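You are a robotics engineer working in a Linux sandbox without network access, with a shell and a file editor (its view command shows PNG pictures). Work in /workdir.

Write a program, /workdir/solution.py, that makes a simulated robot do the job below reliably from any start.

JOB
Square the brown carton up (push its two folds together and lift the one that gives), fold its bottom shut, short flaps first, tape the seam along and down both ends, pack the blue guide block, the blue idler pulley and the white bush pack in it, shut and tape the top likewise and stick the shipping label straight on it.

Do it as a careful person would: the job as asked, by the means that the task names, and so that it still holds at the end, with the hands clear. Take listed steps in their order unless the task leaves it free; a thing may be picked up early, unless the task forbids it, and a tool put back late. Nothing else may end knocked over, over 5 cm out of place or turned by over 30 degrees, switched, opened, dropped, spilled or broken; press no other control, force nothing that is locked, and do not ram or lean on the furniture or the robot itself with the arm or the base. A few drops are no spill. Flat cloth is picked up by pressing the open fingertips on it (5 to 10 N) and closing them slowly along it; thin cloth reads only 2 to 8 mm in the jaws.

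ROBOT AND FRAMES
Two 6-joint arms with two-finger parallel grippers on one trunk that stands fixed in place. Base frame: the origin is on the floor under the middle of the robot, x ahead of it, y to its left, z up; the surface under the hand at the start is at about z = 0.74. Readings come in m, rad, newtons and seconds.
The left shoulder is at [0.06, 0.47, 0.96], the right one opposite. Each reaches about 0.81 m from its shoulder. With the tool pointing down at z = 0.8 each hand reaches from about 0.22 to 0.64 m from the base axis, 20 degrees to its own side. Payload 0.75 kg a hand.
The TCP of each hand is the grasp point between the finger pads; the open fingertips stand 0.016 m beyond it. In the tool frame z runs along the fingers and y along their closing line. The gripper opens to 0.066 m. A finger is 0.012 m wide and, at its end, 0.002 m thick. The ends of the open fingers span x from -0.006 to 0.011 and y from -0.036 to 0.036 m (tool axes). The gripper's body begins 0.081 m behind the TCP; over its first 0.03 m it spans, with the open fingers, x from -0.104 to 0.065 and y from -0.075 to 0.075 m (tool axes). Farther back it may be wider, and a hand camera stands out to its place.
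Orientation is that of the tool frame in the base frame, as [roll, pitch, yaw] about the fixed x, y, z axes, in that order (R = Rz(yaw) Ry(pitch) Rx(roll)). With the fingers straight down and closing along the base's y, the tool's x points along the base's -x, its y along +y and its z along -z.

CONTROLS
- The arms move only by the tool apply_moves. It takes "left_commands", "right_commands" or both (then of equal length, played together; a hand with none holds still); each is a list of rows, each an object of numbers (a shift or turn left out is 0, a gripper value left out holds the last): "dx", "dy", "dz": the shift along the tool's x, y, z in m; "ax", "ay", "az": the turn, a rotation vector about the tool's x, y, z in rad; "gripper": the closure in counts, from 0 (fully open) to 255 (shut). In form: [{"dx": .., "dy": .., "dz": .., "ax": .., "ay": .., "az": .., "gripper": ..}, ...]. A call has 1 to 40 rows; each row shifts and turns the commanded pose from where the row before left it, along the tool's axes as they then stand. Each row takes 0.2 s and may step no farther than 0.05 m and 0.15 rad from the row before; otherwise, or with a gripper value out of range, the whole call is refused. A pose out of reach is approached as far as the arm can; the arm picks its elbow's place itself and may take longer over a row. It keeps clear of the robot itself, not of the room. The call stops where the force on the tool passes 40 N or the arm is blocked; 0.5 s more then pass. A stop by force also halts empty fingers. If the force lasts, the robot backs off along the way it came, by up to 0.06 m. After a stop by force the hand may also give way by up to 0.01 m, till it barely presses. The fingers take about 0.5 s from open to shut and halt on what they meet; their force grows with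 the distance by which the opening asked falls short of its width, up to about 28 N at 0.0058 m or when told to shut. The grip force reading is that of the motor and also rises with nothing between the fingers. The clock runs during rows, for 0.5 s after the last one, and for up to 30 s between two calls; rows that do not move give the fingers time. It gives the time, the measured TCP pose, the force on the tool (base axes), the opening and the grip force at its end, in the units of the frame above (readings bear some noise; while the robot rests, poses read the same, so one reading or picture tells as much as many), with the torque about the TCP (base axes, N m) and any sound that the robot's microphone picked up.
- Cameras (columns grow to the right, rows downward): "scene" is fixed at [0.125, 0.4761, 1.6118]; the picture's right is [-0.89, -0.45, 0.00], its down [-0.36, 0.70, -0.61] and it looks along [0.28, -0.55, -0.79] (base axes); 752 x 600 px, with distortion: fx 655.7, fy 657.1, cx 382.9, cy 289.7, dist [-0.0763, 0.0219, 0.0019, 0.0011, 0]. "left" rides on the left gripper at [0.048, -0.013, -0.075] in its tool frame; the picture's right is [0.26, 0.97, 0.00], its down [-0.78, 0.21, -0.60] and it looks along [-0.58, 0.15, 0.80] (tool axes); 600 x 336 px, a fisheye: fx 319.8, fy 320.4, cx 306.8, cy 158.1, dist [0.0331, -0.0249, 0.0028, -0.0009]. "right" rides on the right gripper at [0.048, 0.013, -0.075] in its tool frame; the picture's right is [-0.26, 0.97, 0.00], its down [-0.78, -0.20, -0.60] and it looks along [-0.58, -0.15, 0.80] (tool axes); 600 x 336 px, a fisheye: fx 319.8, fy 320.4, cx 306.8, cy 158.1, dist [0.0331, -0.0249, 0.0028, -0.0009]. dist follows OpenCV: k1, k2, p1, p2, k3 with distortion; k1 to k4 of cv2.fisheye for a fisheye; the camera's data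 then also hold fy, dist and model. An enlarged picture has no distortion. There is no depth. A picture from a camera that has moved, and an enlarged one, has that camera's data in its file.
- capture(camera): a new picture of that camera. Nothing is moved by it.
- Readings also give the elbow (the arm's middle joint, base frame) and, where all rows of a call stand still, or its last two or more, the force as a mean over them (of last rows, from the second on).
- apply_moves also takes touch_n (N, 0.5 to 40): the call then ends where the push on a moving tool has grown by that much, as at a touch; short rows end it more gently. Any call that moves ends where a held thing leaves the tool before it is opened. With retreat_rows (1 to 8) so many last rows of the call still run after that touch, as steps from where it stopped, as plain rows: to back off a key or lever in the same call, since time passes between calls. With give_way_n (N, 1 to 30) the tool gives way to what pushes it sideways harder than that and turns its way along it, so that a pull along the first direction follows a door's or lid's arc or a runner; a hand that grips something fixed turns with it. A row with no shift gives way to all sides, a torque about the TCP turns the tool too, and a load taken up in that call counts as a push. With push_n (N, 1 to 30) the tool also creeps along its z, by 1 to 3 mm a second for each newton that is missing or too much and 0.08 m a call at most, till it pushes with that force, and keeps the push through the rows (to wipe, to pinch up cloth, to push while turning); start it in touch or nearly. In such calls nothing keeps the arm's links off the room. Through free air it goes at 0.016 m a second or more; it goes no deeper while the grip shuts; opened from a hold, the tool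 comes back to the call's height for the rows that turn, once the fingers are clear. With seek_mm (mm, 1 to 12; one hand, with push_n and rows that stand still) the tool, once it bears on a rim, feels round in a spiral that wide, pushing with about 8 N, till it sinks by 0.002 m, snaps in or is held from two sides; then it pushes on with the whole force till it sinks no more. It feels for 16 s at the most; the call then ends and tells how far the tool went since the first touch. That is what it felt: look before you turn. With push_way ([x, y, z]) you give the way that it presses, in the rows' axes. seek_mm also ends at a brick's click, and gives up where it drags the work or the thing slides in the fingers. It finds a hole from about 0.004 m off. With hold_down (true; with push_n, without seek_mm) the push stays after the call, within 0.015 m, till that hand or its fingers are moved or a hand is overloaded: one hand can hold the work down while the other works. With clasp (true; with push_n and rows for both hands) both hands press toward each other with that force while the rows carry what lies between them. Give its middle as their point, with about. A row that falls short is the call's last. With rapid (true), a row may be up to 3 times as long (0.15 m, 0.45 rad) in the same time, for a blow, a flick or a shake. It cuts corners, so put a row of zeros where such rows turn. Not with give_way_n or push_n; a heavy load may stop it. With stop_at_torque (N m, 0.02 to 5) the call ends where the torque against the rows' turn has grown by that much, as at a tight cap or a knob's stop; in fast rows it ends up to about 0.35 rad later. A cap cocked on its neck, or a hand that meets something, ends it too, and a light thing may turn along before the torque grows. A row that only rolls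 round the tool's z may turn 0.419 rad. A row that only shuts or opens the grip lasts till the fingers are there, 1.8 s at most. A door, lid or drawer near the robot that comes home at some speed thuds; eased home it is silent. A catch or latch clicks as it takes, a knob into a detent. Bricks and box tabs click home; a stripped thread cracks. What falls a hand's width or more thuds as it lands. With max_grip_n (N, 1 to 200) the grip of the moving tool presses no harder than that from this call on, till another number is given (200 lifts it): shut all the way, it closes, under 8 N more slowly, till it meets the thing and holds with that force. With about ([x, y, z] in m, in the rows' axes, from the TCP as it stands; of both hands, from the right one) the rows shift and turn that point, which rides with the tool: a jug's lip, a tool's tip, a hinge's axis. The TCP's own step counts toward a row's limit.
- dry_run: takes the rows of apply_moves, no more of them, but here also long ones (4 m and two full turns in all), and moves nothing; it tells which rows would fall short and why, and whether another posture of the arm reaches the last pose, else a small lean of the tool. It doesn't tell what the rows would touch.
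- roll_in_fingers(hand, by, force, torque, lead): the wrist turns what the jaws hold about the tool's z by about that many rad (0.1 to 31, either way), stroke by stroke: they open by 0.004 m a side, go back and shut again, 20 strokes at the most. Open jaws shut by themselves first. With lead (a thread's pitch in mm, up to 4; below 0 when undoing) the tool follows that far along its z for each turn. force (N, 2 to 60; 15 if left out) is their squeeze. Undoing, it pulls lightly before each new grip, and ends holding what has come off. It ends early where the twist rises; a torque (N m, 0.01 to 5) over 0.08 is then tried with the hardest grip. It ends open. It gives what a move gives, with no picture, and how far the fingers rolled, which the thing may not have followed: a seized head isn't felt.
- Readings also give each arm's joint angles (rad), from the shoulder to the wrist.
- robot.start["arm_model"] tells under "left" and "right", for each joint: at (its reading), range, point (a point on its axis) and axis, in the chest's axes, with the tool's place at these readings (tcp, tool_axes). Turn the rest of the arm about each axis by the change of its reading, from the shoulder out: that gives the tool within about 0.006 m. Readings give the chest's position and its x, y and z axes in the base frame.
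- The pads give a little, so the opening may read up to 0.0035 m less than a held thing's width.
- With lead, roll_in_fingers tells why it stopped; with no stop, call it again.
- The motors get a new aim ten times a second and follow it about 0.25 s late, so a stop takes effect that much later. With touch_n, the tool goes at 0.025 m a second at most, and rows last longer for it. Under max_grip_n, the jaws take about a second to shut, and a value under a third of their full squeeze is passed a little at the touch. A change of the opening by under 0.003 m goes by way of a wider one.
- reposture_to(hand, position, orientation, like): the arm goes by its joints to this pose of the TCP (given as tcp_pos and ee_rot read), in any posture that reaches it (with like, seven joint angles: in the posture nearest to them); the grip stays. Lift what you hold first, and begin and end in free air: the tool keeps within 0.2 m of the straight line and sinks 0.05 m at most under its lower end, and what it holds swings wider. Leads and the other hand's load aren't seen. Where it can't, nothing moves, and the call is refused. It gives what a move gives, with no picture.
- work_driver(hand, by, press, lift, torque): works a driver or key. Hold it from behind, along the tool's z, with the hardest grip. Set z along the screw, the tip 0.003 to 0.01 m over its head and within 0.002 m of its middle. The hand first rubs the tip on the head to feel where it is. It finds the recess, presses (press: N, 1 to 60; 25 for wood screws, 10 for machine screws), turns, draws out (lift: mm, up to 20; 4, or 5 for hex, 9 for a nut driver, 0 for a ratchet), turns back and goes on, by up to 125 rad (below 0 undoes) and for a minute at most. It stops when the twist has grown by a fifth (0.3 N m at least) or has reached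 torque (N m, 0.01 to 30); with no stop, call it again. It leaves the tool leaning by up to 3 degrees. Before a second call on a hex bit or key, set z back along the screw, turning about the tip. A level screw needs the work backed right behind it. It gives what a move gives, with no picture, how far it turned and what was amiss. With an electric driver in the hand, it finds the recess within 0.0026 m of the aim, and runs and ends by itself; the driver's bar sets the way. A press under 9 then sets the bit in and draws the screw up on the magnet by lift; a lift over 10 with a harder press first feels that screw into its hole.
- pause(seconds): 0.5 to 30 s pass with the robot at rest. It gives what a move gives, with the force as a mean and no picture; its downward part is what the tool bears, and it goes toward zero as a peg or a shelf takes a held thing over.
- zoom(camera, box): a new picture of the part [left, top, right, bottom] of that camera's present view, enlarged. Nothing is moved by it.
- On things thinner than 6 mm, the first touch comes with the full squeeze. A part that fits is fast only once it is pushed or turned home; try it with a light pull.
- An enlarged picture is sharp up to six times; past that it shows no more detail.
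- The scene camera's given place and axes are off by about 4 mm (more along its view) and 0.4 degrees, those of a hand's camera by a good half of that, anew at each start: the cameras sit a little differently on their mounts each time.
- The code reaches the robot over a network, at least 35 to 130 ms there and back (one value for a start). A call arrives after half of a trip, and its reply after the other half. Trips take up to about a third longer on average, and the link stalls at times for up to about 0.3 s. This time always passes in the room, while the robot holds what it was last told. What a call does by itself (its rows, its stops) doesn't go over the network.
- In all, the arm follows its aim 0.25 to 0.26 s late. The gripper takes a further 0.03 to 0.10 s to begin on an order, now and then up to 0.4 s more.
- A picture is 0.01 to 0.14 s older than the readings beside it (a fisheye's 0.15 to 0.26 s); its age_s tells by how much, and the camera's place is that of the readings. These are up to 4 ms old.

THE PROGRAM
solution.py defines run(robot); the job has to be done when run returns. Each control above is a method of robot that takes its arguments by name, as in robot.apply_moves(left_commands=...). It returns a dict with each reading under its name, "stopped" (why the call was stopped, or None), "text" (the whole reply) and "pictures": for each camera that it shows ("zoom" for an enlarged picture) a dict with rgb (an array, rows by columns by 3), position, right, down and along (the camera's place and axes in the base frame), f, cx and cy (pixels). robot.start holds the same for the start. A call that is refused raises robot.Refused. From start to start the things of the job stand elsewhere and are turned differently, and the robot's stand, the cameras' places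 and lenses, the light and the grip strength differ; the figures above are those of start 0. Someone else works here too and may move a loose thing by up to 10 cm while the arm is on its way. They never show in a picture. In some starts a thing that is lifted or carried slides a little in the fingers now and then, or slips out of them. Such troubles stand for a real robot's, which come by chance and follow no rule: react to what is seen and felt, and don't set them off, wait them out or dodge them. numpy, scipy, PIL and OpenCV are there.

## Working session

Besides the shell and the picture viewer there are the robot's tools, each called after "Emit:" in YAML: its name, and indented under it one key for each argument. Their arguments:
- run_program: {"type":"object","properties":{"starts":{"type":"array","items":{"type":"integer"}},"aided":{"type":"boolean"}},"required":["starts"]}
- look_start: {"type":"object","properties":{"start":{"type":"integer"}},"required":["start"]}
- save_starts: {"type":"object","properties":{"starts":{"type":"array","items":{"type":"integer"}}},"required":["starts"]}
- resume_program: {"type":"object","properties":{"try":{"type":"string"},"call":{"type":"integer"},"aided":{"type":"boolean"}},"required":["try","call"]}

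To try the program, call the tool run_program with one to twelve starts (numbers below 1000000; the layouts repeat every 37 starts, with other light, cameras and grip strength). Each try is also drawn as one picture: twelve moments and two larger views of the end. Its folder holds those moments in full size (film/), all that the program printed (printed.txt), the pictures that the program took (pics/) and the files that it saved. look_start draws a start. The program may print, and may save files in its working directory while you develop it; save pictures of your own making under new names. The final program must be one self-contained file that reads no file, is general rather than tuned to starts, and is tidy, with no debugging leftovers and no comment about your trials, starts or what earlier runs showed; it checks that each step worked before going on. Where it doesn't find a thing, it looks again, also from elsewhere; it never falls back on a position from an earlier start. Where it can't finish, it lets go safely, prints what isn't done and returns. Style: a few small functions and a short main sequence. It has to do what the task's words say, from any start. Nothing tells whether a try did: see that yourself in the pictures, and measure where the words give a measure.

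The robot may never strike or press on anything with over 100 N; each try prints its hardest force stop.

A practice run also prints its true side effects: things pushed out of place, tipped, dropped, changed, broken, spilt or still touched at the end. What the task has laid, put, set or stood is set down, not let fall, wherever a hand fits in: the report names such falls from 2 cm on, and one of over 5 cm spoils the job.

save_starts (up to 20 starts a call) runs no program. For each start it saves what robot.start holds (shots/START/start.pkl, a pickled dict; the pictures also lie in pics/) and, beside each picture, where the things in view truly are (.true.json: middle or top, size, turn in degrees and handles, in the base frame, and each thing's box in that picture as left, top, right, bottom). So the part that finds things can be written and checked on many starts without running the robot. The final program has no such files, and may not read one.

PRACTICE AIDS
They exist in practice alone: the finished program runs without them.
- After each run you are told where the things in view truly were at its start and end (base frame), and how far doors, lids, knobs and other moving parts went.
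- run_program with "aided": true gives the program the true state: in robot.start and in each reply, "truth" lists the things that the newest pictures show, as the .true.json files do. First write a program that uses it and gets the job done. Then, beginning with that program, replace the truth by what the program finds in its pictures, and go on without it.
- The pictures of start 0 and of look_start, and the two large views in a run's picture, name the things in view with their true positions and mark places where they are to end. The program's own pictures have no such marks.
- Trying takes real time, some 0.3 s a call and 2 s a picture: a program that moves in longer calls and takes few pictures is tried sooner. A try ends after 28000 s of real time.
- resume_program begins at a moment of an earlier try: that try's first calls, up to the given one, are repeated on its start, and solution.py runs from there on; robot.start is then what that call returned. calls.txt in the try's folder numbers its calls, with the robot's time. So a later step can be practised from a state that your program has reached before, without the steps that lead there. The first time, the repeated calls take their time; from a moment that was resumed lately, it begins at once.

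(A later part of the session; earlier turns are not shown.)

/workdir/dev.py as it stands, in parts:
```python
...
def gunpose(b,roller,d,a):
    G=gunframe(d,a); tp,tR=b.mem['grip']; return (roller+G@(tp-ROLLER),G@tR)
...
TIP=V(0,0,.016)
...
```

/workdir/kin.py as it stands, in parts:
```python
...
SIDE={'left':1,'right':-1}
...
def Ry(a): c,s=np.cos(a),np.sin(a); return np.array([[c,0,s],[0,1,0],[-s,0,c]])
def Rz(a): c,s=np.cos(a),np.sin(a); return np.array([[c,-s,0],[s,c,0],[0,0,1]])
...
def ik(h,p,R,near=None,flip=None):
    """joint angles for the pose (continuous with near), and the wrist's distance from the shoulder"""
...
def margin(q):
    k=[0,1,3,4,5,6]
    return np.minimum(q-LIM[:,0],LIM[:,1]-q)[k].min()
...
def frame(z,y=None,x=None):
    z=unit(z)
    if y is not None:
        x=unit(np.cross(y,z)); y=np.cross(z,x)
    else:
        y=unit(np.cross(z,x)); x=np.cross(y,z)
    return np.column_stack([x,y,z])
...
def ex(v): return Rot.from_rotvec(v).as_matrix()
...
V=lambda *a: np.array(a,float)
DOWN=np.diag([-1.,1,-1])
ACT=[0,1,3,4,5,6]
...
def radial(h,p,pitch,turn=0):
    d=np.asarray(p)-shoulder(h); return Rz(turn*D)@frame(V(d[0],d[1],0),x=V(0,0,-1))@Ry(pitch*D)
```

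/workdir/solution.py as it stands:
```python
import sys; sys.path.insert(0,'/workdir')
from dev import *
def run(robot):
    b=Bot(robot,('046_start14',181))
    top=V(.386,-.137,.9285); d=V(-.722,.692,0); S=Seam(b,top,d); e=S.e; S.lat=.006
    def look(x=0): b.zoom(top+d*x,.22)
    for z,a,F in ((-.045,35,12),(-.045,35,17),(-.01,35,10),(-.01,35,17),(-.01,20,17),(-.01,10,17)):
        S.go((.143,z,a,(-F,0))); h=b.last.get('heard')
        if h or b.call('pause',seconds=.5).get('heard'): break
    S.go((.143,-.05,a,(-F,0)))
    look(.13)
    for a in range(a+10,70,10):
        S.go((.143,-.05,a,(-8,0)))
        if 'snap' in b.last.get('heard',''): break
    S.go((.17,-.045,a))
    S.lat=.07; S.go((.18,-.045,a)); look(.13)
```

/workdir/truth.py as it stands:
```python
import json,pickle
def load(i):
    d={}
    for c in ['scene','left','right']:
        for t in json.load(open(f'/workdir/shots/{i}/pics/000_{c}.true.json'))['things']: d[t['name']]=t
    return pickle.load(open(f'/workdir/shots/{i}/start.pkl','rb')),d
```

```bash
cd /workdir && for r in 015 017 018 022 026 028 033 034 035 036; do echo "=== $r"; cat runs/${r}_start14/solution.py; done
```

```text
=== 015
import sys; sys.path.insert(0,'/workdir')
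from dev import *
def run(robot):
    b=Bot(robot,('014_start14',15))
    x=.42
    RL=Rx(-38*D)@DOWN
    RR=Rx(40*D)@DOWN
    pl=V(x,.062,.742)-RL@V(0,0,.016)
    for z in (.759,.7575,.7605):
        pr=V(x,-.395,z)
        b.go(left=[(pl,)],right=[(pr,RR,0)],v=.05); b.go(right=[(pr+(0,.018,0),)]); settle(b,right=pr+(0,.018,0),tol=.0005); b.st(z)
        b.go(left=[(pl+(0,-.012,-.002),)],right=[(b.Rr.ap+(0,.025,0),)],v=.02); b.st()
        hz(b,'right')
        b.go(right=[(b.Rr.ap+(0,.012,.04),)],v=.02)
        for i in range(3):
            r=b.go(right=[(b.Rr.ap+(-.003,.009,.004),)],left=[(b.L.ap+(-.004,-.005,0),)],v=.02)
            if b.T['left wall']['now']>6 or r['stopped']: break
        b.st(b.T['left wall']['now']); hz(b,'right')
        if b.T['left wall']['now']>6: break
        b.go(right=[(b.Rr.ap+(0,-.025,-.05),),(pr,)],left=[(pl,)],v=.05)
=== 017
import sys; sys.path.insert(0,'/workdir')
from dev import *
def run(robot):
    b=Bot(robot,('016_start14',50))
    x=.42; B=V(x,-.174,.743)
    RR=Rx(40*D)@DOWN; tip=V(0,0,.016)
    C=lambda t: B+.17*V(0,-np.cos(t*D),np.sin(t*D))
    def arc(*ts):
        for t in ts:
            b.go(right=[(C(t)-RR@tip+(0,-.002,.0),)],v=.04); b.st(t,'r')
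    arc(75,65,55,45)
    b.call('pause',seconds=10); b.st('','r')
    b.call('pause',seconds=20); b.st('','r'); b.pic()
=== 018
import sys; sys.path.insert(0,'/workdir')
from dev import *
def run(robot):
    b=Bot(robot,('016_start14',50))
    b.go(left=[(b.L.ap+(-.02,-.1,.003),)],right=[(b.Rr.ap+(0,-.1,0),)],v=.05); b.st()
    x=.42; B=V(x,b.T['right wall']['pivot'][1],.743); print(B)
    RR=Rx(40*D)@DOWN; tip=V(0,0,.016)
    C=lambda t,r: B+r*V(0,-np.cos(t*D),np.sin(t*D))
    def arc(*ts,r=.158):
        for t in ts:
            RR=Rx((30-(t-90)*.8)*D)@DOWN
            b.go(right=[(C(t,r)-RR@tip,RR)],v=.04); b.st(t,'r')
    arc(90)
    b.go(left=[(b.L.ap+(0,.04,.02),),((.3,.55,1),DOWN,None,.2)],v=.05); b.st()
    arc(100,110,120,130,140); b.pic()
    b.call('pause',seconds=3)
    arc(130,120,110,100,90)
    b.go(right=[(b.Rr.ap+(0,0,.06),)],v=.04); b.st('','r')
    b.call('pause',seconds=5); b.st('','r'); b.pic()
=== 022
import sys; sys.path.insert(0,'/workdir')
from dev import *
def run(robot):
    b=Bot(robot,('018_start14',68))
    c,eL,eW,eH=cpose(b); print(c,eL,eW,eH)
    def both(c,half,roll,pitch,g=None,v=None,yaw=0):
        o={}
        for n,s in SIDE.items():
            R=Rz(yaw*D)@Ry(roll*D)@frame(V(0,-s,0),x=-Z)@Ry(pitch*D)
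            o[n]=(c+Rz(yaw*D)@V(0,s*half,0)-R@V(0,0,.016),R,g,v)
        return o
    def go(*ks,**k): b.go(left=[x['left'] for x in ks],right=[x['right'] for x in ks],**k); b.st()
    go(both(c+(0,0,.17),.17,0,30,.04))
    go(both(c+(0,0,.005),.145,0,30))
    go(both(c+(0,0,.005),.105,0,30),v=.04)
    go(both(c+(0,0,.1),.105,0,0),v=.06); b.pic()
    c2=V(.39,-.14,.925)
    go(both(c2,.105,90,0),v=.06,w=.5); print(*cpose(b))
    go(both(c2-(0,0,.05),.105,90,0),v=.04); b.pic()
    go(both(c2-(0,0,.05),.16,90,0),v=.04); print(*cpose(b))
    go(both(c2+(0,0,.15),.2,0,45)); b.pic()
=== 026
import sys; sys.path.insert(0,'/workdir')
from dev import *
def run(robot):
    b=Bot(robot,('023_start14',92))
    c,eL,eW,eH=cpose(b)
    p=V(*b.T['front bottom flap']['pivot'])+(0,0,.055); R=frame(-Z,y=-eW)
    b.go(left=[((.35,.2,1.08),)],right=[(b.Rr.ap+(0,0,.03),),(p+(0,0,.07),R,.04),(p,None,None,.08),(None,None,0),(None,)]); b.st('','r')
    ang=wrap(-20*D-np.arctan2(eL[1],eL[0])); c2=V(.39,-.1,c[2])
    b.go(right=[(c+(c2-c)*t+Rz(ang*t)@(p-c),Rz(ang*t)@R) for t in np.linspace(.1,1,10)],v=.1); b.st('','r')
    b.go(right=[(None,None,.04),(None,),(b.Rr.ap+(0,0,.08),)]); b.pic()
    c,eL,eW=expect(b,c2,Rz(-20*D)@-X)
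    def both(a,r=.055,up=0,pitch=45):
        o={}
        for n,s in SIDE.items():
            R=frame(s*eW,x=-Z)@Ry(pitch*D)
            o[n]=(c+Z*.05-s*eW*.086+r*(Z*np.cos(a*D)+s*eW*np.sin(a*D))+Z*up-R@TIP,R,0)
        return o
    def go(*ks,**k): b.go(left=[x['left'] for x in ks],right=[x['right'] for x in ks],**k); b.st()
    b.go(**{n:jpath(b,n,*k) for n,k in both(-35,up=.08).items()})
    go(both(-25))
    go(*[both(t) for t in range(0,91,15)],v=.06); b.pic()
    RL=frame(V(1,-1,0),x=-Z)@Ry(55*D); s=c+eL*.09; s[2]=.927
    b.go(left=[(b.L.ap+(0,.01,.05),),(s+(0,.045,.08)-RL@TIP,RL,.066),(s+(0,.02,.035)-RL@TIP,),(s-(0,0,.01)-RL@TIP,)],v=.06); b.st()
    b.go(right=[(b.Rr.ap+(0,-.05,.08),),((.35,-.55,1.),DOWN,.05)]); b.st(); b.pic()
    takegun(b)
    c,eL,eW=expect(b,c,eL)
    b.go(right=[(b.Rr.ap+(0,0,.2),),gunpose(b,c-eL*.17+(0,0,.1),eL,85)],w=.5); b.st('','r'); gun(b); b.pic()
=== 028
import sys; sys.path.insert(0,'/workdir')
from dev import *
def run(robot):
    b=Bot(robot,('022_start14',79))
    c,eL,eW,eH=cpose(b)
    H={'left':V(*b.T['left bottom flap']['pivot']),'right':V(*b.T['right bottom flap']['pivot'])}
    def both(a,r=.06,up=0,pitch=60):
        o={}
        for n,s in SIDE.items():
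            R=frame(s*eL,x=-Z)@Ry(pitch*D)
            o[n]=(H[n]+r*(Z*np.cos(a*D)+s*eL*np.sin(a*D))+Z*up-R@V(0,0,.016),R,0)
        return o
    def go(*ks,**k): b.go(left=[x['left'] for x in ks],right=[x['right'] for x in ks],**k); sh()
    def sh(): print(b.n,b.clock,[b.T[n+' bottom flap']['now'] for n in SIDE],b.T['left wall']['now'])
    go(both(-25,up=.06),both(-25))
    go(*[both(t) for t in range(0,91,15)],v=.06)
    for w in (0,0,0,5,20):
        go(both(90),both(115),both(140,.066),v=.06)
        if w: b.call('pause',seconds=w); sh()
        go(both(90,up=.04),v=.24)
        b.call('pause',seconds=2); sh()
    b.go(left=[(b.L.ap+(0,.2,.05),)]); b.zoom(c+(0,0,.05),.28)
=== 033
import sys; sys.path.insert(0,'/workdir')
from dev import *
def run(robot):
    b=Bot(robot,('032_start14',104))
    c,d,e=expect(b,V(.38,-.13,.876),Rz(-45*D)@-X)   # d: toward the left end, e: toward the near/right side
    top=c+Z*.05
    def push(n,R,s,a,r=.068,up=0,F=3,along=0):
        t=a*D; p=top+d*along+s*e*.087+r*(Z*np.cos(t)-s*e*np.sin(t))+Z*up-R@TIP
        return (p+give(n,p,R,F*(-s*e*np.cos(t)-Z*np.sin(t))),R,0)
    RH=frame(-Z*np.cos(8*D)-e*np.sin(8*D),x=e); A=top+e*.005-Z*.027-RH@TIP
    RL=radial('left',c,45,-20)
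    P2=lambda a,**k: push('left',RL,-1,a,along=.05,**k)
    b.go(right=[(A+(0,0,.14),RH,.066),(A,None,None,.08)],left=jpath(b,'left',*P2(-25,up=.06,F=0))+[P2(-20,F=0)]); b.st(); b.pic()
    for a in (15,30,45):
        b.go(left=[P2(t) for t in (a-8,a)],v=.04); b.st(a,'l')
    b.pic()
    b.go(right=[(A+(0,0,.14)+e*.02,)]); b.st()
    b.go(left=[P2(60),P2(75,r=.06),P2(90,r=.055,F=10)],v=.05); b.st('','l')
    RR=radial('right',c,60)
    P1=lambda a,**k: push('right',RR,1,a,along=-.02,**k)
    b.go(right=[P1(-30,up=.06,F=0),P1(-20,F=0)]); b.pic()
    for a in range(0,91,30):
        b.go(right=[P1(t,r=.07-t/6000) for t in (a-15,a)],v=.05); b.st(a,'r')
        if b.last['stopped'] or np.linalg.norm(b.Rr.f)>20: return
    b.call('pause',seconds=2); b.pic()
    b.go(left=[(b.L.ap+(0,0,.12),)],right=[(b.Rr.ap+(0,0,.12),)],v=.1); b.st(); b.pic()
=== 034
import sys; sys.path.insert(0,'/workdir')
from dev import *
def run(robot):
    b=Bot(robot,('032_start14',104))
    c,d,e=expect(b,V(.38,-.13,.876),Rz(-45*D)@-X)   # d: toward the left end, e: toward the near/right side
    top=c+Z*.05
    def push(n,R,s,a,r=.068,up=0,F=8,along=0):
        t=a*D; p=top+d*along+s*e*.087+r*(Z*np.cos(t)-s*e*np.sin(t))+Z*up-R@TIP
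        return (p+give(n,p,R,F*(-s*e*np.cos(t)-Z*np.sin(t))),R,0)
    def PL(a,back=0,g=None,side=-1,pitch=25,F=None):
        H=top+e*side*.086; R0=frame(-d*np.cos(pitch*D)-Z*np.sin(pitch*D),x=-Z); p0=H+d*.09+Z*.04-R0@TIP-R0[:,2]*back
        M=ex(d*side*a*D); p=H+M@(p0-H); R=M@R0; return (p+give('left',p,R,-Z*4*(a>0) if F is None else F),R,g)
    RH=frame(-Z*np.cos(8*D)-e*np.sin(8*D),x=e); A=top+e*.005-Z*.027-RH@TIP
    b.go(right=[(A+(0,0,.14),RH,.066),(A,None,None,.08)],left=jpath(b,'left',*PL(0,back=.08,g=.04),flip=True)); print(b.L.q)
    b.go(left=[(*PL(0),.06),(None,None,0),(None,)]); b.st()
    b.go(left=[PL(a) for a in (10,20,30,40)],w=.4); b.st(); b.pic()
    b.go(right=[(A+(0,0,.14)+e*.02,)])
    RR=radial('right',c,60)
    P1=lambda a,**k: push('right',RR,1,a,along=-.0,**k)
    b.go(left=[PL(a) for a in (50,60,70)]+[PL(80,F=-12*Z)],right=[P1(-30,up=.06,F=0),P1(-20,F=0)],w=.4); b.st(); b.pic()
    for a in range(15,91,15):
        b.go(right=[P1(a,r=.07-a/6000)],v=.05); b.st(a,'r')
        if b.last['stopped'] or np.linalg.norm(b.Rr.f)>25: return
    b.call('pause',seconds=2); b.pic()
    b.go(left=[PL(a) for a in (70,60,50)]+[PL(45,F=0*Z),(None,None,.03),(None,),PL(45,back=.08,F=0*Z)],w=.4); b.st()
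    b.go(right=[P1(70,F=0),P1(50,F=0),P1(40,F=0,up=.06)],v=.1); b.st(); b.pic()
=== 035
import sys; sys.path.insert(0,'/workdir')
from dev import *
def run(robot):
    b=Bot(robot,('034_start14',110))
    c=V(.386,-.132,.876); d=Rz(-45*D)@-X; e=np.cross(Z,d)
    top=c+Z*.05
    def push(n,R,s,a,r=.068,up=0,F=8,along=0):
        t=a*D; p=top+d*along+s*e*.087+r*(Z*np.cos(t)-s*e*np.sin(t))+Z*up-R@TIP
        return (p+give(n,p,R,-F*Z),R,0)
    def PL(a,back=0,g=None,pitch=25,F=None):
        H=top+e*side*.086; R0=frame(-d*np.cos(pitch*D)-Z*np.sin(pitch*D),x=-Z); p0=H+d*.09+Z*.04-R0@TIP-R0[:,2]*back
        M=ex(d*side*a*D); p=H+M@(p0-H); R=M@R0; return (p+give('left',p,R,-Z*4*(a>0) if F is None else F),R,g)
    def release(): b.go(left=[PL(a) for a in (70,60,50)]+[PL(45,F=0*Z),(None,None,.03),(None,),PL(45,back=.08,F=0*Z)],w=.4); b.st('rel','l')
    side=-1; release(); b.pic()
    c,d,e=expect(b,c,d); top=c+Z*.05; side=1
    RR=radial('right',c,75); P1=lambda a,**k: push('right',RR,-1,a,along=-.03,**k)
    b.go(right=[(b.Rr.ap+Z*.04,),P1(40,r=.06,up=.06,F=0),P1(45,r=.06,F=0),P1(60,r=.06),P1(75,r=.06),P1(90,r=.06)],left=jpath(b,'left',*PL(0,back=.08,g=.04),flip=True),v=.1); b.st()
    c,d,e=expect(b,c,d); top=c+Z*.05
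    b.go(left=[(*PL(0),.06),(None,None,0),(None,)]); b.st('','l')
    b.go(left=[PL(a) for a in range(10,81,10)],w=.4); b.st('','l'); b.pic(); b.call('pause',seconds=2)
    release()
    RL=radial('left',c,45,12); p=top+d*.07-RL@TIP
    b.go(right=[P1(70,r=.06,F=0),P1(50,r=.06,F=0),P1(40,F=0,up=.08)],left=[(b.L.ap+Z*.06,)],v=.1); b.st('free',''); b.pic()
    c,d,e=expect(b,c,d); top=c+Z*.05; p=top+d*.07-RL@TIP
    b.go(left=jpath(b,'left',p+Z*.09,RL,.066)+[(p+give('left',p,RL,-14*Z),None,None,.06)],right=[((.35,-.55,1.),DOWN,.05)]); b.st('','l'); b.pic()
    takegun(b)
=== 036
import sys; sys.path.insert(0,'/workdir')
from dev import *
def run(robot):
    b=Bot(robot,('035_start14',112))
    c=V(.394,-.13,.876); d=V(-.722,.692,0); e=np.cross(Z,d)
    top=c+Z*.05
    def push(n,R,s,a,r=.068,up=0,F=6,along=0,G=0*Z):
        t=a*D; p=top+d*along+s*e*.087+r*(Z*np.cos(t)-s*e*np.sin(t))+Z*up-R@TIP
        return (p+give(n,p,R,G+F*(-s*e*np.cos(t)-Z*np.sin(t))),R,0)
    RL=radial('left',c,50,-10); RR=radial('right',c,60)
    P1=lambda a,**k: push('left',RL,-1,a,along=.01,r=.06,**k)
    P2=lambda a,**k: push('right',RR,1,a,along=-.02,r=.07-max(a,0)/4000,**k)
    b.go(left=[(b.L.ap+Z*.09,)])
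    b.go(left=jpath(b,'left',*P1(38,up=.05,F=0))+[P1(38,F=0),P1(55),P1(70),P1(90,F=12)]); b.st('','l')
    for a in range(0,91,15):
        b.go(right=[P2(a,F=6*(a>0))],left=[P1(90,F=12,G=e*4*np.cos(a*D)*(a>0))],v=.05); b.st(a,'lr')
        if b.last['stopped'] or np.linalg.norm(b.Rr.f)>25: return
    b.pic(); b.call('pause',seconds=2)
    b.go(right=[P2(70,F=0),P2(50,F=0),P2(40,F=0,up=.06)],left=[P1(70,F=0),P1(50,F=0),P1(40,F=0,up=.06)],v=.1); b.st('free',''); b.pic()
    c,d,e=expect(b,c,d); top=c+Z*.05; RL=radial('left',c,50,15); p=top+d*.07-RL@TIP
    b.go(left=[(p+Z*.09,RL,.066),(p+give('left',p,RL,-14*Z),None,None,.06)],right=[((.35,-.55,1.),DOWN,.05)]); b.st('','l'); b.pic()
    takegun(b)
```

View /workdir/start0/pics/000_scene.png

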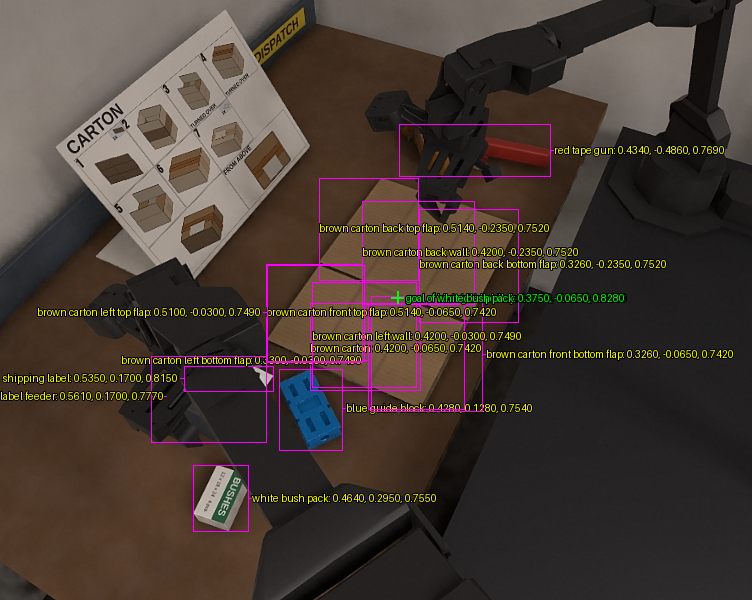

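```bash
cd /workdir && ls runs/047_start14 runs/047_start14/film runs/047_start14/my; cat shots/14/pics/000_scene.true.json | head -150
```

```text
runs/047_start14:
calls.txt
film
film.png
my
pics
printed.txt
solution.py
state.pkl

runs/047_start14/film:
00_324s.png
01_324s.png
02_324s.png
03_343s.png
04_343s.png
05_343s.png
06_343s.png
07_343s.png
08_343s.png
09_349s.png
10_349s.png
11_349s.png

runs/047_start14/my:
190_zoom.pkl
190_zoom.png
196_zoom.pkl
196_zoom.png
{"time_s": 0.0, "things": [{"name": "brown carton", "centre": [0.42, -0.065, 0.742], "size": [0.24, 0.101, 0.004], "yaw": -90.0, "tilt": 0, "foot_top_z": [0.74, 0.743], "box": [309, 285, 411, 359]}, {"name": "blue guide block", "centre": [0.345, 0.125, 0.754], "size": [0.052, 0.104, 0.028], "yaw": -87.0, "tilt": 0, "foot_top_z": [0.74, 0.768], "box": [311, 365, 383, 426]}, {"name": "brown carton inside", "top": [0.375, -0.065, 0.828], "size": [0.228, 0.158], "yaw": -90.0}, {"name": "blue idler pulley", "centre": [0.286, 0.278, 0.753], "size": [0.054, 0.054, 0.026], "yaw": -169.0, "tilt": 0, "foot_top_z": [0.74, 0.766], "box": [305, 475, 342, 516]}, {"name": "white bush pack", "centre": [0.446, 0.267, 0.755], "size": [0.07, 0.045, 0.03], "yaw": -21.0, "tilt": 0, "foot_top_z": [0.74, 0.77], "box": [216, 406, 267, 464]}, {"name": "shipping label", "centre": [0.535, 0.17, 0.815], "size": [0.076, 0.114, 0.0], "yaw": -90.0, "tilt": 0, "foot_top_z": [0.814, 0.816], "box": [191, 310, 273, 378]}, {"name": "brown carton left bottom flap", "centre": [0.33, -0.03, 0.749], "handles": [[0.295, -0.057, 0.75]], "moves": "turns", "axis": [0.0, -1.0, 0.03], "pivot": [0.373, -0.03, 0.749], "now": 0.0, "shut_open": [90.0, 0.0], "box": [357, 285, 448, 380]}, {"name": "brown carton front bottom flap", "centre": [0.326, -0.065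, 0.742], "handles": [[0.291, -0.026, 0.742]], "moves": "turns", "axis": [0.0, 1.0, 0.0], "pivot": [0.369, -0.065, 0.742], "now": 0.0, "shut_open": [90.0, 0.0], "box": [360, 283, 467, 381]}, {"name": "brown carton left wall", "centre": [0.42, -0.03, 0.749], "moves": "turns", "axis": [-1.0, 0.0, 0.0], "pivot": [0.42, -0.115, 0.75], "now": 2.0, "shut_open": [90.0, 0.0], "box": [310, 264, 407, 357]}, {"name": "brown carton back bottom flap", "centre": [0.326, -0.235, 0.752], "handles": [[0.291, -0.274, 0.752]], "moves": "turns", "axis": [0.0, -1.0, 0.0], "pivot": [0.369, -0.235, 0.752], "now": 0.0, "shut_open": [90.0, 0.0], "box": [410, 204, 506, 305]}, {"name": "label feeder", "centre": [0.561, 0.17, 0.777], "size": [0.12, 0.118, 0.075], "yaw": -90.0, "tilt": 0, "foot_top_z": [0.74, 0.815], "box": [187, 294, 271, 398]}, {"name": "brown carton back wall", "centre": [0.42, -0.235, 0.752], "moves": "turns", "axis": [-1.0, 0.0, 0.0], "pivot": [0.42, -0.355, 0.75], "now": 178.0, "shut_open": [90.0, 0.0], "box": [360, 187, 468, 286]}, {"name": "brown carton left top flap", "centre": [0.51, -0.03, 0.749], "handles": [[0.545, -0.03, 0.749]], "moves": "turns", "axis": [0.0, 1.0, -0.03], "pivot": [0.467, -0.03, 0.749], "now": 0.0, "shut_open": [90.0, 0.0], "box": [273, 246, 362, 330]}, {"name": "brown carton front top flap", "centre": [0.514, -0.065, 0.742], "handles": [[0.549, -0.065, 0.742]], "moves": "turns", "axis": [0.0, -1.0, 0.0], "pivot": [0.471, -0.065, 0.742], "now": 0.0, "shut_open": [90.0, 0.0], "box": [271, 245, 361, 330]}, {"name": "brown carton back top flap", "centre": [0.514, -0.235, 0.752], "handles": [[0.549, -0.235, 0.752]], "moves": "turns", "axis": [0.0, 1.0, 0.0], "pivot": [0.471, -0.235, 0.752], "now": 0.0, "shut_open": [90.0, 0.0], "box": [324, 172, 416, 261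]}]}
```

View /workdir/runs/047_start14/film.png

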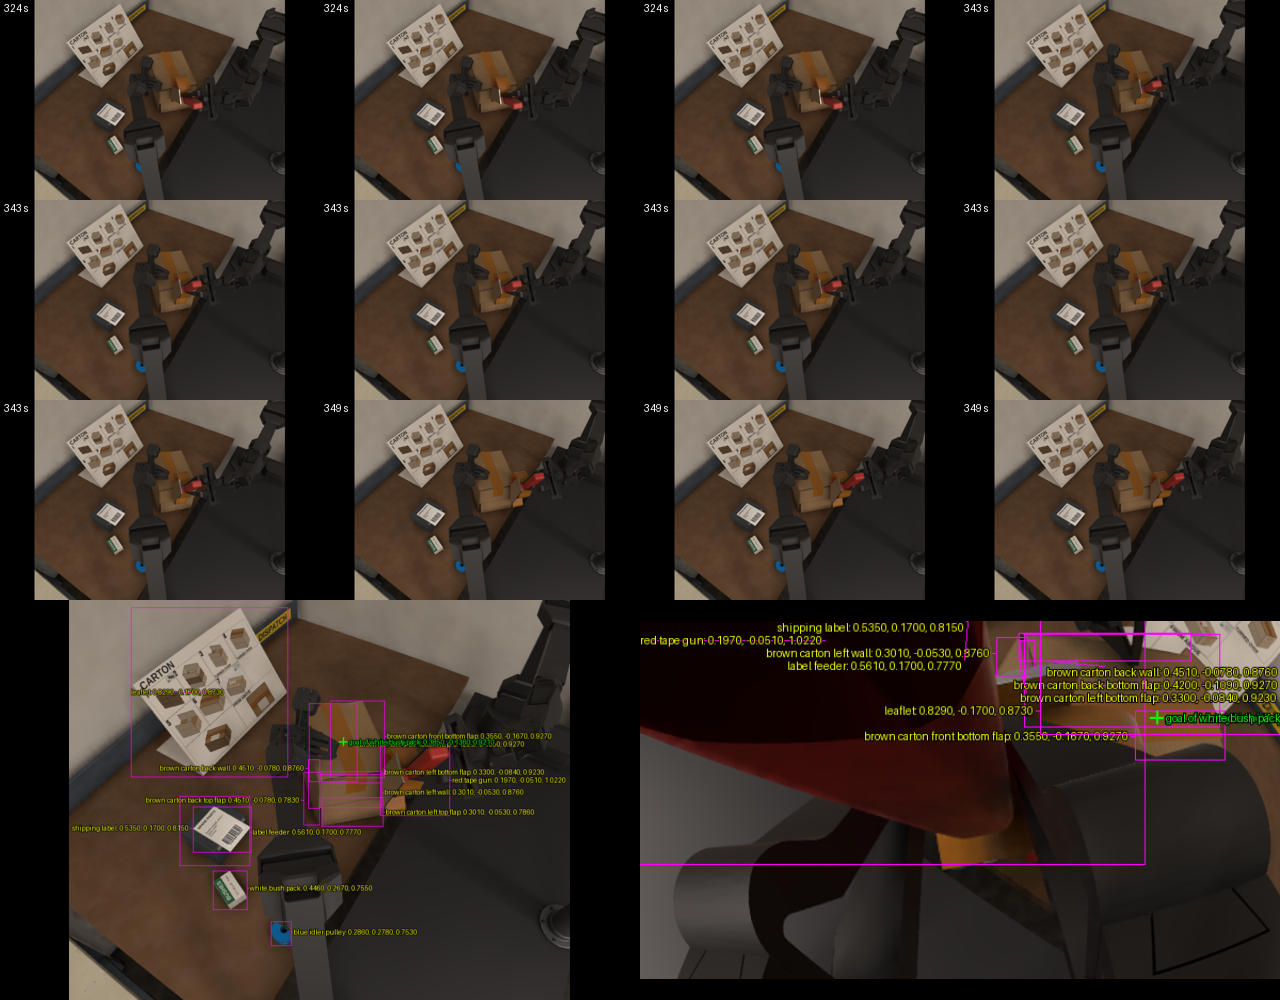

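```bash
cd /workdir && cat tmp/sw.py; cat tmp/plan.py; cat tmp/rect.py; ls tmp; for r in 040 041 042 043 044; do echo "=== $r"; cat runs/${r}_start14/solution.py; done
```

```text
import sys; sys.path.insert(0,'/workdir')
from dev import *
class B: mem={'grip':(V(-.079,-.027,-.006),Ry(-40*D)@DOWN)}
for top,psi in ((V(.394,-.132,.9285),44),(V(.38,-.13,.9285),60),(V(.38,-.13,.845),60)):
  d=Rz(-psi*D)@-X; print(top,psi); q=None
  for s,z,a in ((-.17,-.05,150),(-.143,.02,150),(-.12,.03,120),(-.1,.02,100),(0,.02,85),(.1,.02,70),(.14,.02,40),(.14,-.05,15),(.14,-.05,60)):
    p,R=gunpose(B,top+d*s+Z*z,d,a); q,r=ik('right',p,R,q); print(s,a,p.round(2),q[ACT].round(1),round(r,3),(p-R[:,2]*.2).round(2))
import sys; sys.path.insert(0,'/workdir')
from dev import *
from truth import load
from mont import mont
ims=[]
S=250
def px(p): p=np.atleast_2d(p); return np.int32(np.c_[(.5-p[:,1])*S,(.95-p[:,0])*S])
for i in range(37):
    s,T=load(i); im=np.full((int(.92*S),int(1.35*S),3),255,np.uint8)
    def rect(c,sz,yaw,col):
        P=np.array([[1,1,0],[1,-1,0],[-1,-1,0],[-1,1,0]])*V(sz[0],sz[1],0)/2@Rz(yaw*D).T+c; cv2.fillPoly(im,[px(P)],col)
    for x in (.2,.4,.6): cv2.line(im,tuple(px(V(x,.5))[0].tolist()),tuple(px(V(x,-.9))[0].tolist()),(220,220,220))
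    for y in (.2,0,-.2,-.4,-.6): cv2.line(im,tuple(px(V(0,y))[0].tolist()),tuple(px(V(1,y))[0].tolist()),(220,220,220) if y else (150,150,150))
    c=T.get('brown carton') or ({'yaw':T['brown carton inside']['yaw'],'centre':V(*T['brown carton inside']['top'])+Rz(T['brown carton inside']['yaw']*D)@V(0,.045,0)} if 'brown carton inside' in T else None)
    if c: rect(V(*c['centre'])+Rz(c['yaw']*D)@V(.085,0,0),(.41,.271),c['yaw'],(90,140,190))
    for k,col in (('red tape gun',(0,0,255)),('leaflet',(150,150,150)),('label feeder',(60,60,60)),('shipping label',(0,200,200)),('blue guide block',(255,0,0)),('blue idler pulley',(255,150,0)),('white bush pack',(0,180,0))):
        if k in T: rect(V(*T[k]['centre']),T[k]['size'],T[k]['yaw'],col)
    for h in SIDE: cv2.circle(im,tuple(px(shoulder(h))[0].tolist()),6,(0,0,0),-1)
    cv2.putText(im,str(i),(3,16),0,.6,(0,0,0)); cv2.rectangle(im,(0,0),(im.shape[1]-1,im.shape[0]-1),(0,0,0)); ims.append(im)
    if i<2: print(T.get('leaflet'))
mont(ims,'tmp/a.png',6)
import sys; sys.path.insert(0,'/workdir')
from dev import *
from truth import load
from mont import mont
ims=[];S=200
xs=np.arange(.95,.05,-1/S); ys=np.arange(.65,-1,-1/S)
P=np.stack([*np.meshgrid(xs,ys,indexing='ij'),np.full((len(xs),len(ys)),.74)],-1)
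for i in range(37):
    s,T=load(i); c=s['pictures']['scene']; u=project(c,P).astype('f4')
    im=cv2.remap(c['rgb'][:,:,::-1].copy(),u[...,0],u[...,1],1)
    for x in (.2,.3,.6): y=int((.95-x)*S); im[y,::4]=(0,255,255)
    for y in (0,-.5): im[::4,int((.65-y)*S)]=(0,255,255)
    cv2.putText(im,str(i),(3,16),0,.6,(255,255,255)); ims.append(im)
mont(ims[1:],'tmp/a.png',6,1,1.4)
a.png
b.png
g.py
g2.py
k.py
m0.png
m1.png
m2.png
my
plan.py
rect.py
s036.py
s037.py
state.pkl
sw.py
=== 040
import sys; sys.path.insert(0,'/workdir')
from dev import *
def run(robot):
    b=Bot(robot,('037_start14',130))
    for h in (b.L,b.Rr): h.ap,h.aR=h.p.copy(),h.R.copy()
    top=V(.393,-.133,.9285); d=V(-.722,.692,0); e=np.cross(Z,d)
    def G(s,z,a,F=(0,0)):
        p,R=gunpose(b,top+d*s+Z*z,d,a); return (p+give('right',p,R,d*F[0]+Z*(F[1]+4.4)),R)
    def st(t):
        b.st(t,'r'); gun(b); assert b.Rr.open>.01 or hasattr(type(robot),'mock')
    print(robot.start['text'][:300])
    b.go(left=[(b.L.ap+give('left',b.L.p,b.L.R,-11*Z),)],right=[(None,None,.05)]); b.st()
    takegun(b); b.go(right=[(b.Rr.ap+Z*.08,)])
    b.go(right=jpath(b,'right',*G(-.17,.02,125),step=.08)); st('near'); b.zoom(top-d*.13+Z*.05,.4)
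    b.go(right=[G(-.17,-.045,125),G(-.134,-.045,125)],v=.06); st('at')
    b.go(right=[G(-.134,-.045,125,(7,0))],v=.03); st('press'); b.zoom(top-d*.13,.3); b.pic('right')
    b.go(right=[G(-.134,0,125,(7,0))],v=.03); st('up')
    b.go(right=[G(-.131,.009,120,(5,-5)),G(-.122,.0125,115,(0,-7))],v=.03); st('edge')
    b.go(right=[G(-.06,.0125,90,(0,-7))],v=.03); st('top'); b.zoom(top-d*.1,.3); b.pic('right'); b.pic('left')
=== 041
import sys; sys.path.insert(0,'/workdir')
from dev import *
def run(robot):
    b=Bot(robot,('040_start14',137))
    top=V(.394,-.132,.9285); d=V(-.722,.692,0); S=Seam(b,top,d); regrip(b)
    S.go((-.17,-.04,125),v=.08); regrip(b)
    S.go((-.134,-.04,125))
    S.go((-.134,-.04,125,(4,0)))
    for z in (-.03,-.02,-.01,0): S.go((-.134,z,125,(4,0)))
    b.zoom(top-d*.11,.2)
    S.go((-.131,.012,120,(3,0))); S.go((-.122,.018,115,(3,0))); b.zoom(top-d*.11,.2)
    S.go((-.1,.0125,105,(3,-3)))
    S.go((-.06,.0125,90,(3,-3))); b.zoom(top-d*.1,.25); b.pic('right')
    S.go((-.03,.0125,80,(3,-3)))
    S.go((-.03,.04,80)); b.zoom(top-d*.08,.25); b.pic('right');b.pic('left')
=== 042
import sys; sys.path.insert(0,'/workdir')
from dev import *
def run(robot):
    b=Bot(robot,('041_start14',148))
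    top=V(.394,-.132,.9285); d=V(-.722,.692,0); S=Seam(b,top,d)
    def look(): b.zoom(top-d*.12,.2); hz(b,'right',(220,170,420,336))
    S.go((-.16,.04,115)); look()
    S.go((-.13,.045,110)); S.go((-.1,.045,105)); look()
    S.go((-.1,.02,105,(0,-3)))
    S.go((-.07,.02,105,(0,-3)))
    S.go((-.04,.02,105,(0,-3)))
    S.go((-.04,.06,105)); look()
    S.go((-.17,.08,115),v=.08); look()
=== 043
import sys; sys.path.insert(0,'/workdir')
from dev import *
def run(robot):
    b=Bot(robot,('041_start14',139))
    top=V(.394,-.132,.9285); d=V(-.722,.692,0); S=Seam(b,top,d)
    def look(): b.zoom(top-d*.14,.25); hz(b,'right',(220,170,420,336))
    for a in (125,140,155,170):
        S.go((-.15,-.025,a)); S.go((-.136,-.025,a,(8,0)))
        if b.last.get('heard'): break
        S.go((-.136,-.012,a,(8,0)))
        if b.last.get('heard'): break
    look()
    S.go((-.136,0,a,(7,0)))
    S.go((-.136,.02,a,(5,0)))
    S.go((-.15,.04,a)); look(); b.pic()
=== 044
import sys; sys.path.insert(0,'/workdir')
from dev import *
def run(robot):
    b=Bot(robot,('042_start14',164))
    top=V(.394,-.132,.9285); d=V(-.722,.692,0); S=Seam(b,top,d); e=S.e
    def look(x=0): b.zoom(top+d*x,.35)
    RL=radial('left',top,40,-25); p=top-e*.06-d*.0-RL@TIP
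    b.go(left=[(b.L.p+Z*.05,),((.5,.25,1.05),RL,0)],right=[S.G(-.12,.1,105)])
    b.go(right=jpath(b,'right',*S.G(-.0,.08,70),step=.1)); print(b.Rr.q); b.pic(); regrip(b)
    S.go((-.0,.05,70)); regrip(b)
    S.go((-.01,.02,70,(0,-3)))
    S.go((.04,.02,70,(3,-3)))
    S.go((.11,.02,70,(3,-3))); look(); print(b.Rr.q)
    b.go(left=[(p+V(.03,.05,.06),),(p+Z*.02,),(p+give('left',p,RL,-10*Z),None,None,.05)]); b.pic()
    S.go((.15,.02,60,(3,0))); look(.1)
    S.go((.15,-.04,45)); look(.1)
```

```bash
cd /workdir && cat > tmp/turn.py <<'E'
import sys; sys.path.insert(0,'/workdir')
from dev import *
def both(c,half,roll,pitch,yaw):
    o={}
    for n,s in SIDE.items():
        R=Rz(yaw*D)@Ry(roll*D)@frame(V(0,-s,0),x=-Z)@Ry(pitch*D)
        o[n]=(c+Rz(yaw*D)@V(0,s*half,0)-R@TIP,R)
    return o
for sg in (1,-1):
  for c0 in (V(.39,-.135,0),):
    print(sg,c0)
    q={'left':None,'right':None}
    for z,half,roll,pitch,yaw in ((.79,.15,0,30,45),(.92,.105,0,0,45),(.92,.105,45,0,45),(.92,.105,90,0,45),(.92,.105,135,0,45),(.92,.105,180,0,45),(.875,.15,180,0,45)):
        o=both(c0+Z*z,half,sg*roll,pitch,yaw); t=''
        for n in SIDE:
            q[n],r=ik(n,*o[n],q[n]); t+=f' {q[n][ACT].round(2)} {r:.3f}'
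        print(roll,t)
E
python3 tmp/turn.py; python3 - <<'E'
import sys; sys.path.insert(0,'/workdir')
from truth import load
for i in range(37):
    s,T=load(i)
    g=lambda k:(T[k]['centre'][:2],T[k]['yaw']) if k in T else None
    print(i,g('brown carton'),T.get('brown carton left wall',{}).get('now'),'gun',g('red tape gun'),'lab',g('shipping label'),s['pictures']['scene']['position'])
E
```

```text
1 [ 0.39  -0.135  0.   ]
0  [ 1.33  0.66  1.97 -2.31  0.65  2.71] 0.383 [ 0.17  1.19  0.79  0.82  1.84 -2.25] 0.580
0  [ 1.3   0.62  1.92 -2.54  1.06  2.82] 0.394 [ 0.19  1.09  0.9   1.3   2.11 -2.07] 0.569
45  [ 1.3   0.62  1.92 -2.54  1.06  3.6 ] 0.394 [ 0.19  1.09  0.9   1.3   2.11 -1.29] 0.569
90  [ 1.3   0.62  1.92 -2.54  1.06  4.39] 0.394 [ 0.19  1.09  0.9   1.3   2.11 -0.5 ] 0.569
135  [ 1.3   0.62  1.92 -2.54  1.06  5.17] 0.394 [0.19 1.09 0.9  1.3  2.11 0.28] 0.569
180  [ 1.3   0.62  1.92 -2.54  1.06  5.96] 0.394 [0.19 1.09 0.9  1.3  2.11 1.07] 0.569
180  [ 1.37  0.7   2.05 -2.52  1.24  6.06] 0.364 [0.13 1.37 0.49 1.36 2.2  1.21] 0.600
-1 [ 0.39  -0.135  0.   ]
0  [ 1.33  0.66  1.97 -2.31  0.65  2.71] 0.383 [ 0.17  1.19  0.79  0.82  1.84 -2.25] 0.580
0  [ 1.3   0.62  1.92 -2.54  1.06  2.82] 0.394 [ 0.19  1.09  0.9   1.3   2.11 -2.07] 0.569
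45  [ 1.3   0.62  1.92 -2.54  1.06  2.03] 0.394 [ 0.19  1.09  0.9   1.3   2.11 -2.86] 0.569
90  [ 1.3   0.62  1.92 -2.54  1.06  1.25] 0.394 [ 0.19  1.09  0.9   1.3   2.11 -3.64] 0.569
135  [ 1.3   0.62  1.92 -2.54  1.06  0.46] 0.394 [ 0.19  1.09  0.9   1.3   2.11 -4.43] 0.569
180  [ 1.3   0.62  1.92 -2.54  1.06 -0.32] 0.394 [ 0.19  1.09  0.9   1.3   2.11 -5.21] 0.569
180  [ 1.37  0.7   2.05 -2.52  1.24 -0.23] 0.364 [ 0.13  1.37  0.49  1.36  2.2  -5.07] 0.600
0 ([0.42, -0.065], -90.0) 2.0 gun ([0.434, -0.486], 10.0) lab ([0.535, 0.17], -90.0) [0.125  0.4761 1.6118]
1 ([0.45, -0.155], -90.0) 2.0 gun None lab ([0.543, 0.147], -96.0) [ 0.2563 -0.7728  1.4517]
2 ([0.467, -0.154], -82.0) 2.0 gun None lab ([0.646, 0.09], -75.0) [0.3245 0.4028 1.6396]
3 ([0.49, -0.172], -75.0) 2.0 gun None lab ([0.576, 0.068], -78.0) [ 0.1392 -0.8164  1.9528]
4 ([0.36, -0.084], -58.0) 2.0 gun None lab ([0.589, 0.118], -125.0) [ 0.2546 -0.5206  1.6276]
5 ([0.41, -0.029], -76.0) 2.0 gun None lab ([0.529, 0.192], -82.0) [ 0.0506 -0.6534  1.8683]
6 ([0.47, -0.165], -90.0) 2.0 gun None lab ([0.585, 0.07], -90.0) [ 0.3277 -0.7425  1.5412]
7 ([0.512, -0.151], -94.0) 2.0 gun ([0.484, -0.536], 10.0) lab ([0.585, 0.12], -90.0) [0.19   0.568  1.3518]
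8 ([0.463, -0.121], -95.0) 2.0 gun None lab ([0.527, 0.203], -95.0) [ 0.0984 -0.6731  1.395 ]
9 ([0.457, -0.167], -99.0) 2.0 gun None lab ([0.583, 0.036], -98.0) [ 0.2883 -0.6659  1.6179]
10 ([0.463, -0.055], -71.0) 2.0 gun None lab ([0.634, 0.123], -105.0) [ 0.3754 -0.6913  1.4949]
11 ([0.42, -0.165], -90.0) 2.0 gun None lab ([0.535, 0.07], -90.0) [ 0.1238 -0.7411  1.4837]
12 ([0.419, -0.089], -67.0) 2.0 gun None lab ([0.609, 0.112], -72.0) [ 0.0765 -0.6521  1.542 ]
13 ([0.354, -0.172], 7.0) 2.0 gun ([0.413, -0.453], 17.0) lab ([0.546, 0.1], -70.0) [ 0.3437 -0.6503  1.5812]
14 ([0.42, -0.065], -90.0) 2.0 gun None lab ([0.535, 0.17], -90.0) [0.0851 0.445  1.6148]
15 ([0.474, -0.139], -84.0) 2.0 gun None lab ([0.614, 0.207], -119.0) [ 0.3746 -0.5894  1.6133]
16 ([0.47, -0.065], -90.0) 2.0 gun None lab ([0.585, 0.17], -90.0) [ 0.3039 -0.6391  1.5389]
17 ([0.442, -0.159], -92.0) 2.0 gun None lab ([0.587, 0.093], -121.0) [0.2458 0.4931 1.5288]
18 ([0.432, -0.145], -83.0) 2.0 gun None lab ([0.565, 0.106], -102.0) [ 0.2765 -0.7249  1.4895]
19 ([0.449, -0.067], -87.0) 2.0 gun None lab ([0.591, 0.191], -96.0) [-0.1484  0.4489  1.4853]
20 ([0.382, -0.138], -76.0) 2.0 gun None lab ([0.61, 0.032], -91.0) [ 0.2474 -0.6499  1.6453]
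21 None 2.0 gun None lab ([0.587, 0.147], -104.0) [ 0.1934 -0.7733  1.4641]
22 ([0.483, -0.27], -101.0) 2.0 gun None lab ([0.504, 0.071], -92.0) [0.1782 0.5393 1.8046]
23 ([0.42, -0.115], -90.0) 2.0 gun None lab ([0.535, 0.12], -90.0) [ 0.2142 -0.7565  1.4487]
24 ([0.42, -0.065], -90.0) 2.0 gun None lab ([0.535, 0.17], -90.0) [ 0.2844 -0.5184  1.6454]
25 ([0.332, -0.137], -73.0) 2.0 gun None lab ([0.597, 0.09], -57.0) [-0.2925  0.2135  1.4925]
26 ([0.425, -0.132], -90.0) 2.0 gun None lab ([0.569, 0.08], -77.0) [ 0.143  -0.6753  1.4593]
27 None 2.0 gun None lab ([0.543, 0.094], -111.0) [ 0.3535 -0.7272  1.4463]
28 None 2.0 gun None lab ([0.585, 0.17], -90.0) [ 0.2612 -0.5379  1.6151]
29 ([0.402, -0.255], -61.0) 2.0 gun ([0.532, -0.61], 26.0) lab ([0.656, -0.092], -85.0) [-0.3006  0.5301  2.2157]
30 ([0.423, -0.138], -106.0) 2.0 gun ([0.539, -0.518], 27.0) lab ([0.584, 0.081], -99.0) [0.3691 0.6565 1.4599]
31 ([0.42, -0.165], -90.0) 2.0 gun None lab ([0.535, 0.07], -90.0) [ 0.1519 -0.8185  1.4008]
32 None 2.0 gun None lab ([0.635, 0.07], -90.0) [-0.1511  0.5836  2.2193]
33 ([0.496, -0.207], -66.0) 2.0 gun ([0.502, -0.59], 20.0) lab ([0.591, 0.133], -130.0) [ 0.118  -0.6552  1.5551]
34 ([0.47, -0.165], -90.0) 2.0 gun None lab ([0.585, 0.07], -90.0) [ 0.1269 -0.7647  1.4271]
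35 ([0.471, -0.071], -84.0) 2.0 gun ([0.477, -0.434], 19.0) lab ([0.576, 0.24], -79.0) [0.3325 0.4664 1.6173]
36 ([0.385, -0.167], -79.0) 2.0 gun None lab ([0.631, 0.084], -114.0) [-0.1098  0.4956  1.9025]
```

```bash
cd /workdir && cat > tmp/feas.py <<'E'
import sys; sys.path.insert(0,'/workdir')
from dev import *
def both(c,half,roll,pitch,yaw):
    o={}
    for n,s in SIDE.items():
        R=Rz(yaw*D)@Ry(roll*D)@frame(V(0,-s,0),x=-Z)@Ry(pitch*D)
        o[n]=(c+Rz(yaw*D)@V(0,s*half,0)-R@TIP,R)
    return o
def best(n,path):
    out=[]
    for f in (0,1):
        q=ik(n,*path[0],flip=f)[0]; m=9
        for p,R in path:
            q,r=ik(n,p,R,q); m=min(m,margin(q),(.6-r)*5)
        out.append(m)
    return max(out)
class B: mem={'grip':(V(-.079,-.027,-.011),Ry(-43*D)@DOWN@Rz(np.pi))}
for psi in (20,30,40,50):
  d=Rz(psi*D)@Y; e=np.cross(Z,d); print('psi',psi)
  for x in (.38,.41,.44,.47):
    t=f'{x} '
    for y in (-.08,-.12,-.16,-.2):
      c=V(x,y,0)
      P=[both(c+Z*z,h,r,p,psi) for z,h,r,p in ((.79,.145,0,30),(.92,.105,0,0),(.92,.105,90,0),(.92,.105,180,0),(.88,.145,180,0))]
      m1=[best(n,[p[n] for p in P]) for n in SIDE]
      m2=min(best('right',[gunpose(B,c+Z*(top+z)+d*s,d,a) for s,z,a in ((-.17,-.04,150),(-.143,.02,150),(-.12,.03,120),(0,.02,85),(.14,.02,40),(.16,-.05,30))]) for top in (.845,.9285))
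      m3=9
      for top in (.845,.9285):
        pp=[]
        for a in (0,40,80):
          H=c+Z*top-e*.086; R0=frame(-d*np.cos(30*D)-Z*np.sin(30*D),x=-Z); p0=H+d*.09+Z*.05-R0@TIP; M=ex(-d*a*D); pp.append((H+M@(p0-H),M@R0))
        R=radial('left',c,50,-10)
        m3=min(m3,best('left',pp),best('left',[(c+Z*top-e*.03-R@TIP,R)]))
      t+=' | %5.2f %5.2f g%5.2f l%5.2f'%(*m1,m2,m3)
    print(t)
E
python3 tmp/feas.py
```

```text
psi 20
0.38  |  0.07  0.39 g-0.76 l 0.37 |  0.07  0.39 g-0.56 l 0.21 |  0.06  0.38 g-0.36 l 0.04 |  0.05  0.33 g-0.17 l-0.13
0.41  |  0.12  0.32 g-0.77 l 0.29 |  0.12  0.33 g-0.57 l 0.13 |  0.11  0.33 g-0.38 l-0.03 |  0.11  0.30 g-0.18 l-0.20
0.44  |  0.18  0.25 g-0.79 l 0.21 |  0.18  0.26 g-0.59 l 0.05 |  0.17  0.25 g-0.40 l-0.11 |  0.17  0.24 g-0.20 l-0.27
0.47  |  0.24  0.16 g-0.81 l 0.12 |  0.24  0.17 g-0.62 l-0.03 |  0.24  0.17 g-0.42 l-0.19 |  0.25  0.15 g-0.23 l-0.35
psi 30
0.38  | -0.08  0.25 g-0.49 l 0.40 | -0.07  0.26 g-0.29 l 0.24 | -0.04  0.25 g-0.11 l 0.07 | -0.01  0.19 g 0.10 l-0.10
0.41  | -0.05  0.16 g-0.49 l 0.32 | -0.07  0.17 g-0.29 l 0.16 | -0.07  0.18 g-0.11 l-0.01 | -0.04  0.15 g 0.10 l-0.17
0.44  | -0.00  0.04 g-0.50 l 0.23 | -0.03  0.06 g-0.30 l 0.08 | -0.06  0.07 g-0.11 l-0.08 | -0.08  0.06 g 0.09 l-0.25
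0.47  |  0.04 -0.16 g-0.51 l 0.14 |  0.02 -0.12 g-0.32 l-0.01 | -0.01 -0.10 g-0.12 l-0.17 | -0.04 -0.12 g 0.07 l-0.33
psi 40
0.38  | -0.00  0.05 g-0.20 l 0.42 |  0.05  0.08 g-0.00 l 0.26 |  0.11  0.09 g 0.20 l 0.09 |  0.18  0.04 g 0.27 l-0.08
0.41  | -0.01 -0.13 g-0.19 l 0.34 |  0.04 -0.07 g 0.01 l 0.18 |  0.09 -0.05 g 0.18 l 0.02 |  0.16 -0.04 g 0.13 l-0.15
0.44  | -0.03 -0.28 g-0.18 l 0.26 |  0.02 -0.28 g 0.01 l 0.10 |  0.07 -0.28 g 0.03 l-0.06 |  0.13 -0.28 g-0.05 l-0.22
0.47  | -0.05 -0.28 g-0.19 l 0.17 | -0.01 -0.27 g-0.18 l 0.02 |  0.04 -0.27 g-0.18 l-0.14 |  0.10 -0.27 g-0.18 l-0.30
psi 50
0.38  |  0.13 -0.28 g 0.04 l 0.40 |  0.21 -0.28 g 0.03 l 0.29 |  0.30 -0.28 g-0.01 l 0.12 |  0.39 -0.19 g-0.10 l-0.05
0.41  |  0.12 -0.27 g-0.18 l 0.37 |  0.20 -0.27 g-0.18 l 0.21 |  0.28 -0.28 g-0.18 l 0.04 |  0.37 -0.28 g-0.18 l-0.12
0.44  |  0.11 -0.40 g-0.26 l 0.28 |  0.18 -0.36 g-0.27 l 0.13 |  0.26 -0.33 g-0.29 l-0.03 |  0.35 -0.31 g-0.32 l-0.20
0.47  |  0.09 -0.54 g-0.41 l 0.19 |  0.16 -0.51 g-0.42 l 0.04 |  0.25 -0.48 g-0.44 l-0.12 |  0.34 -0.46 g-0.47 l-0.28
```

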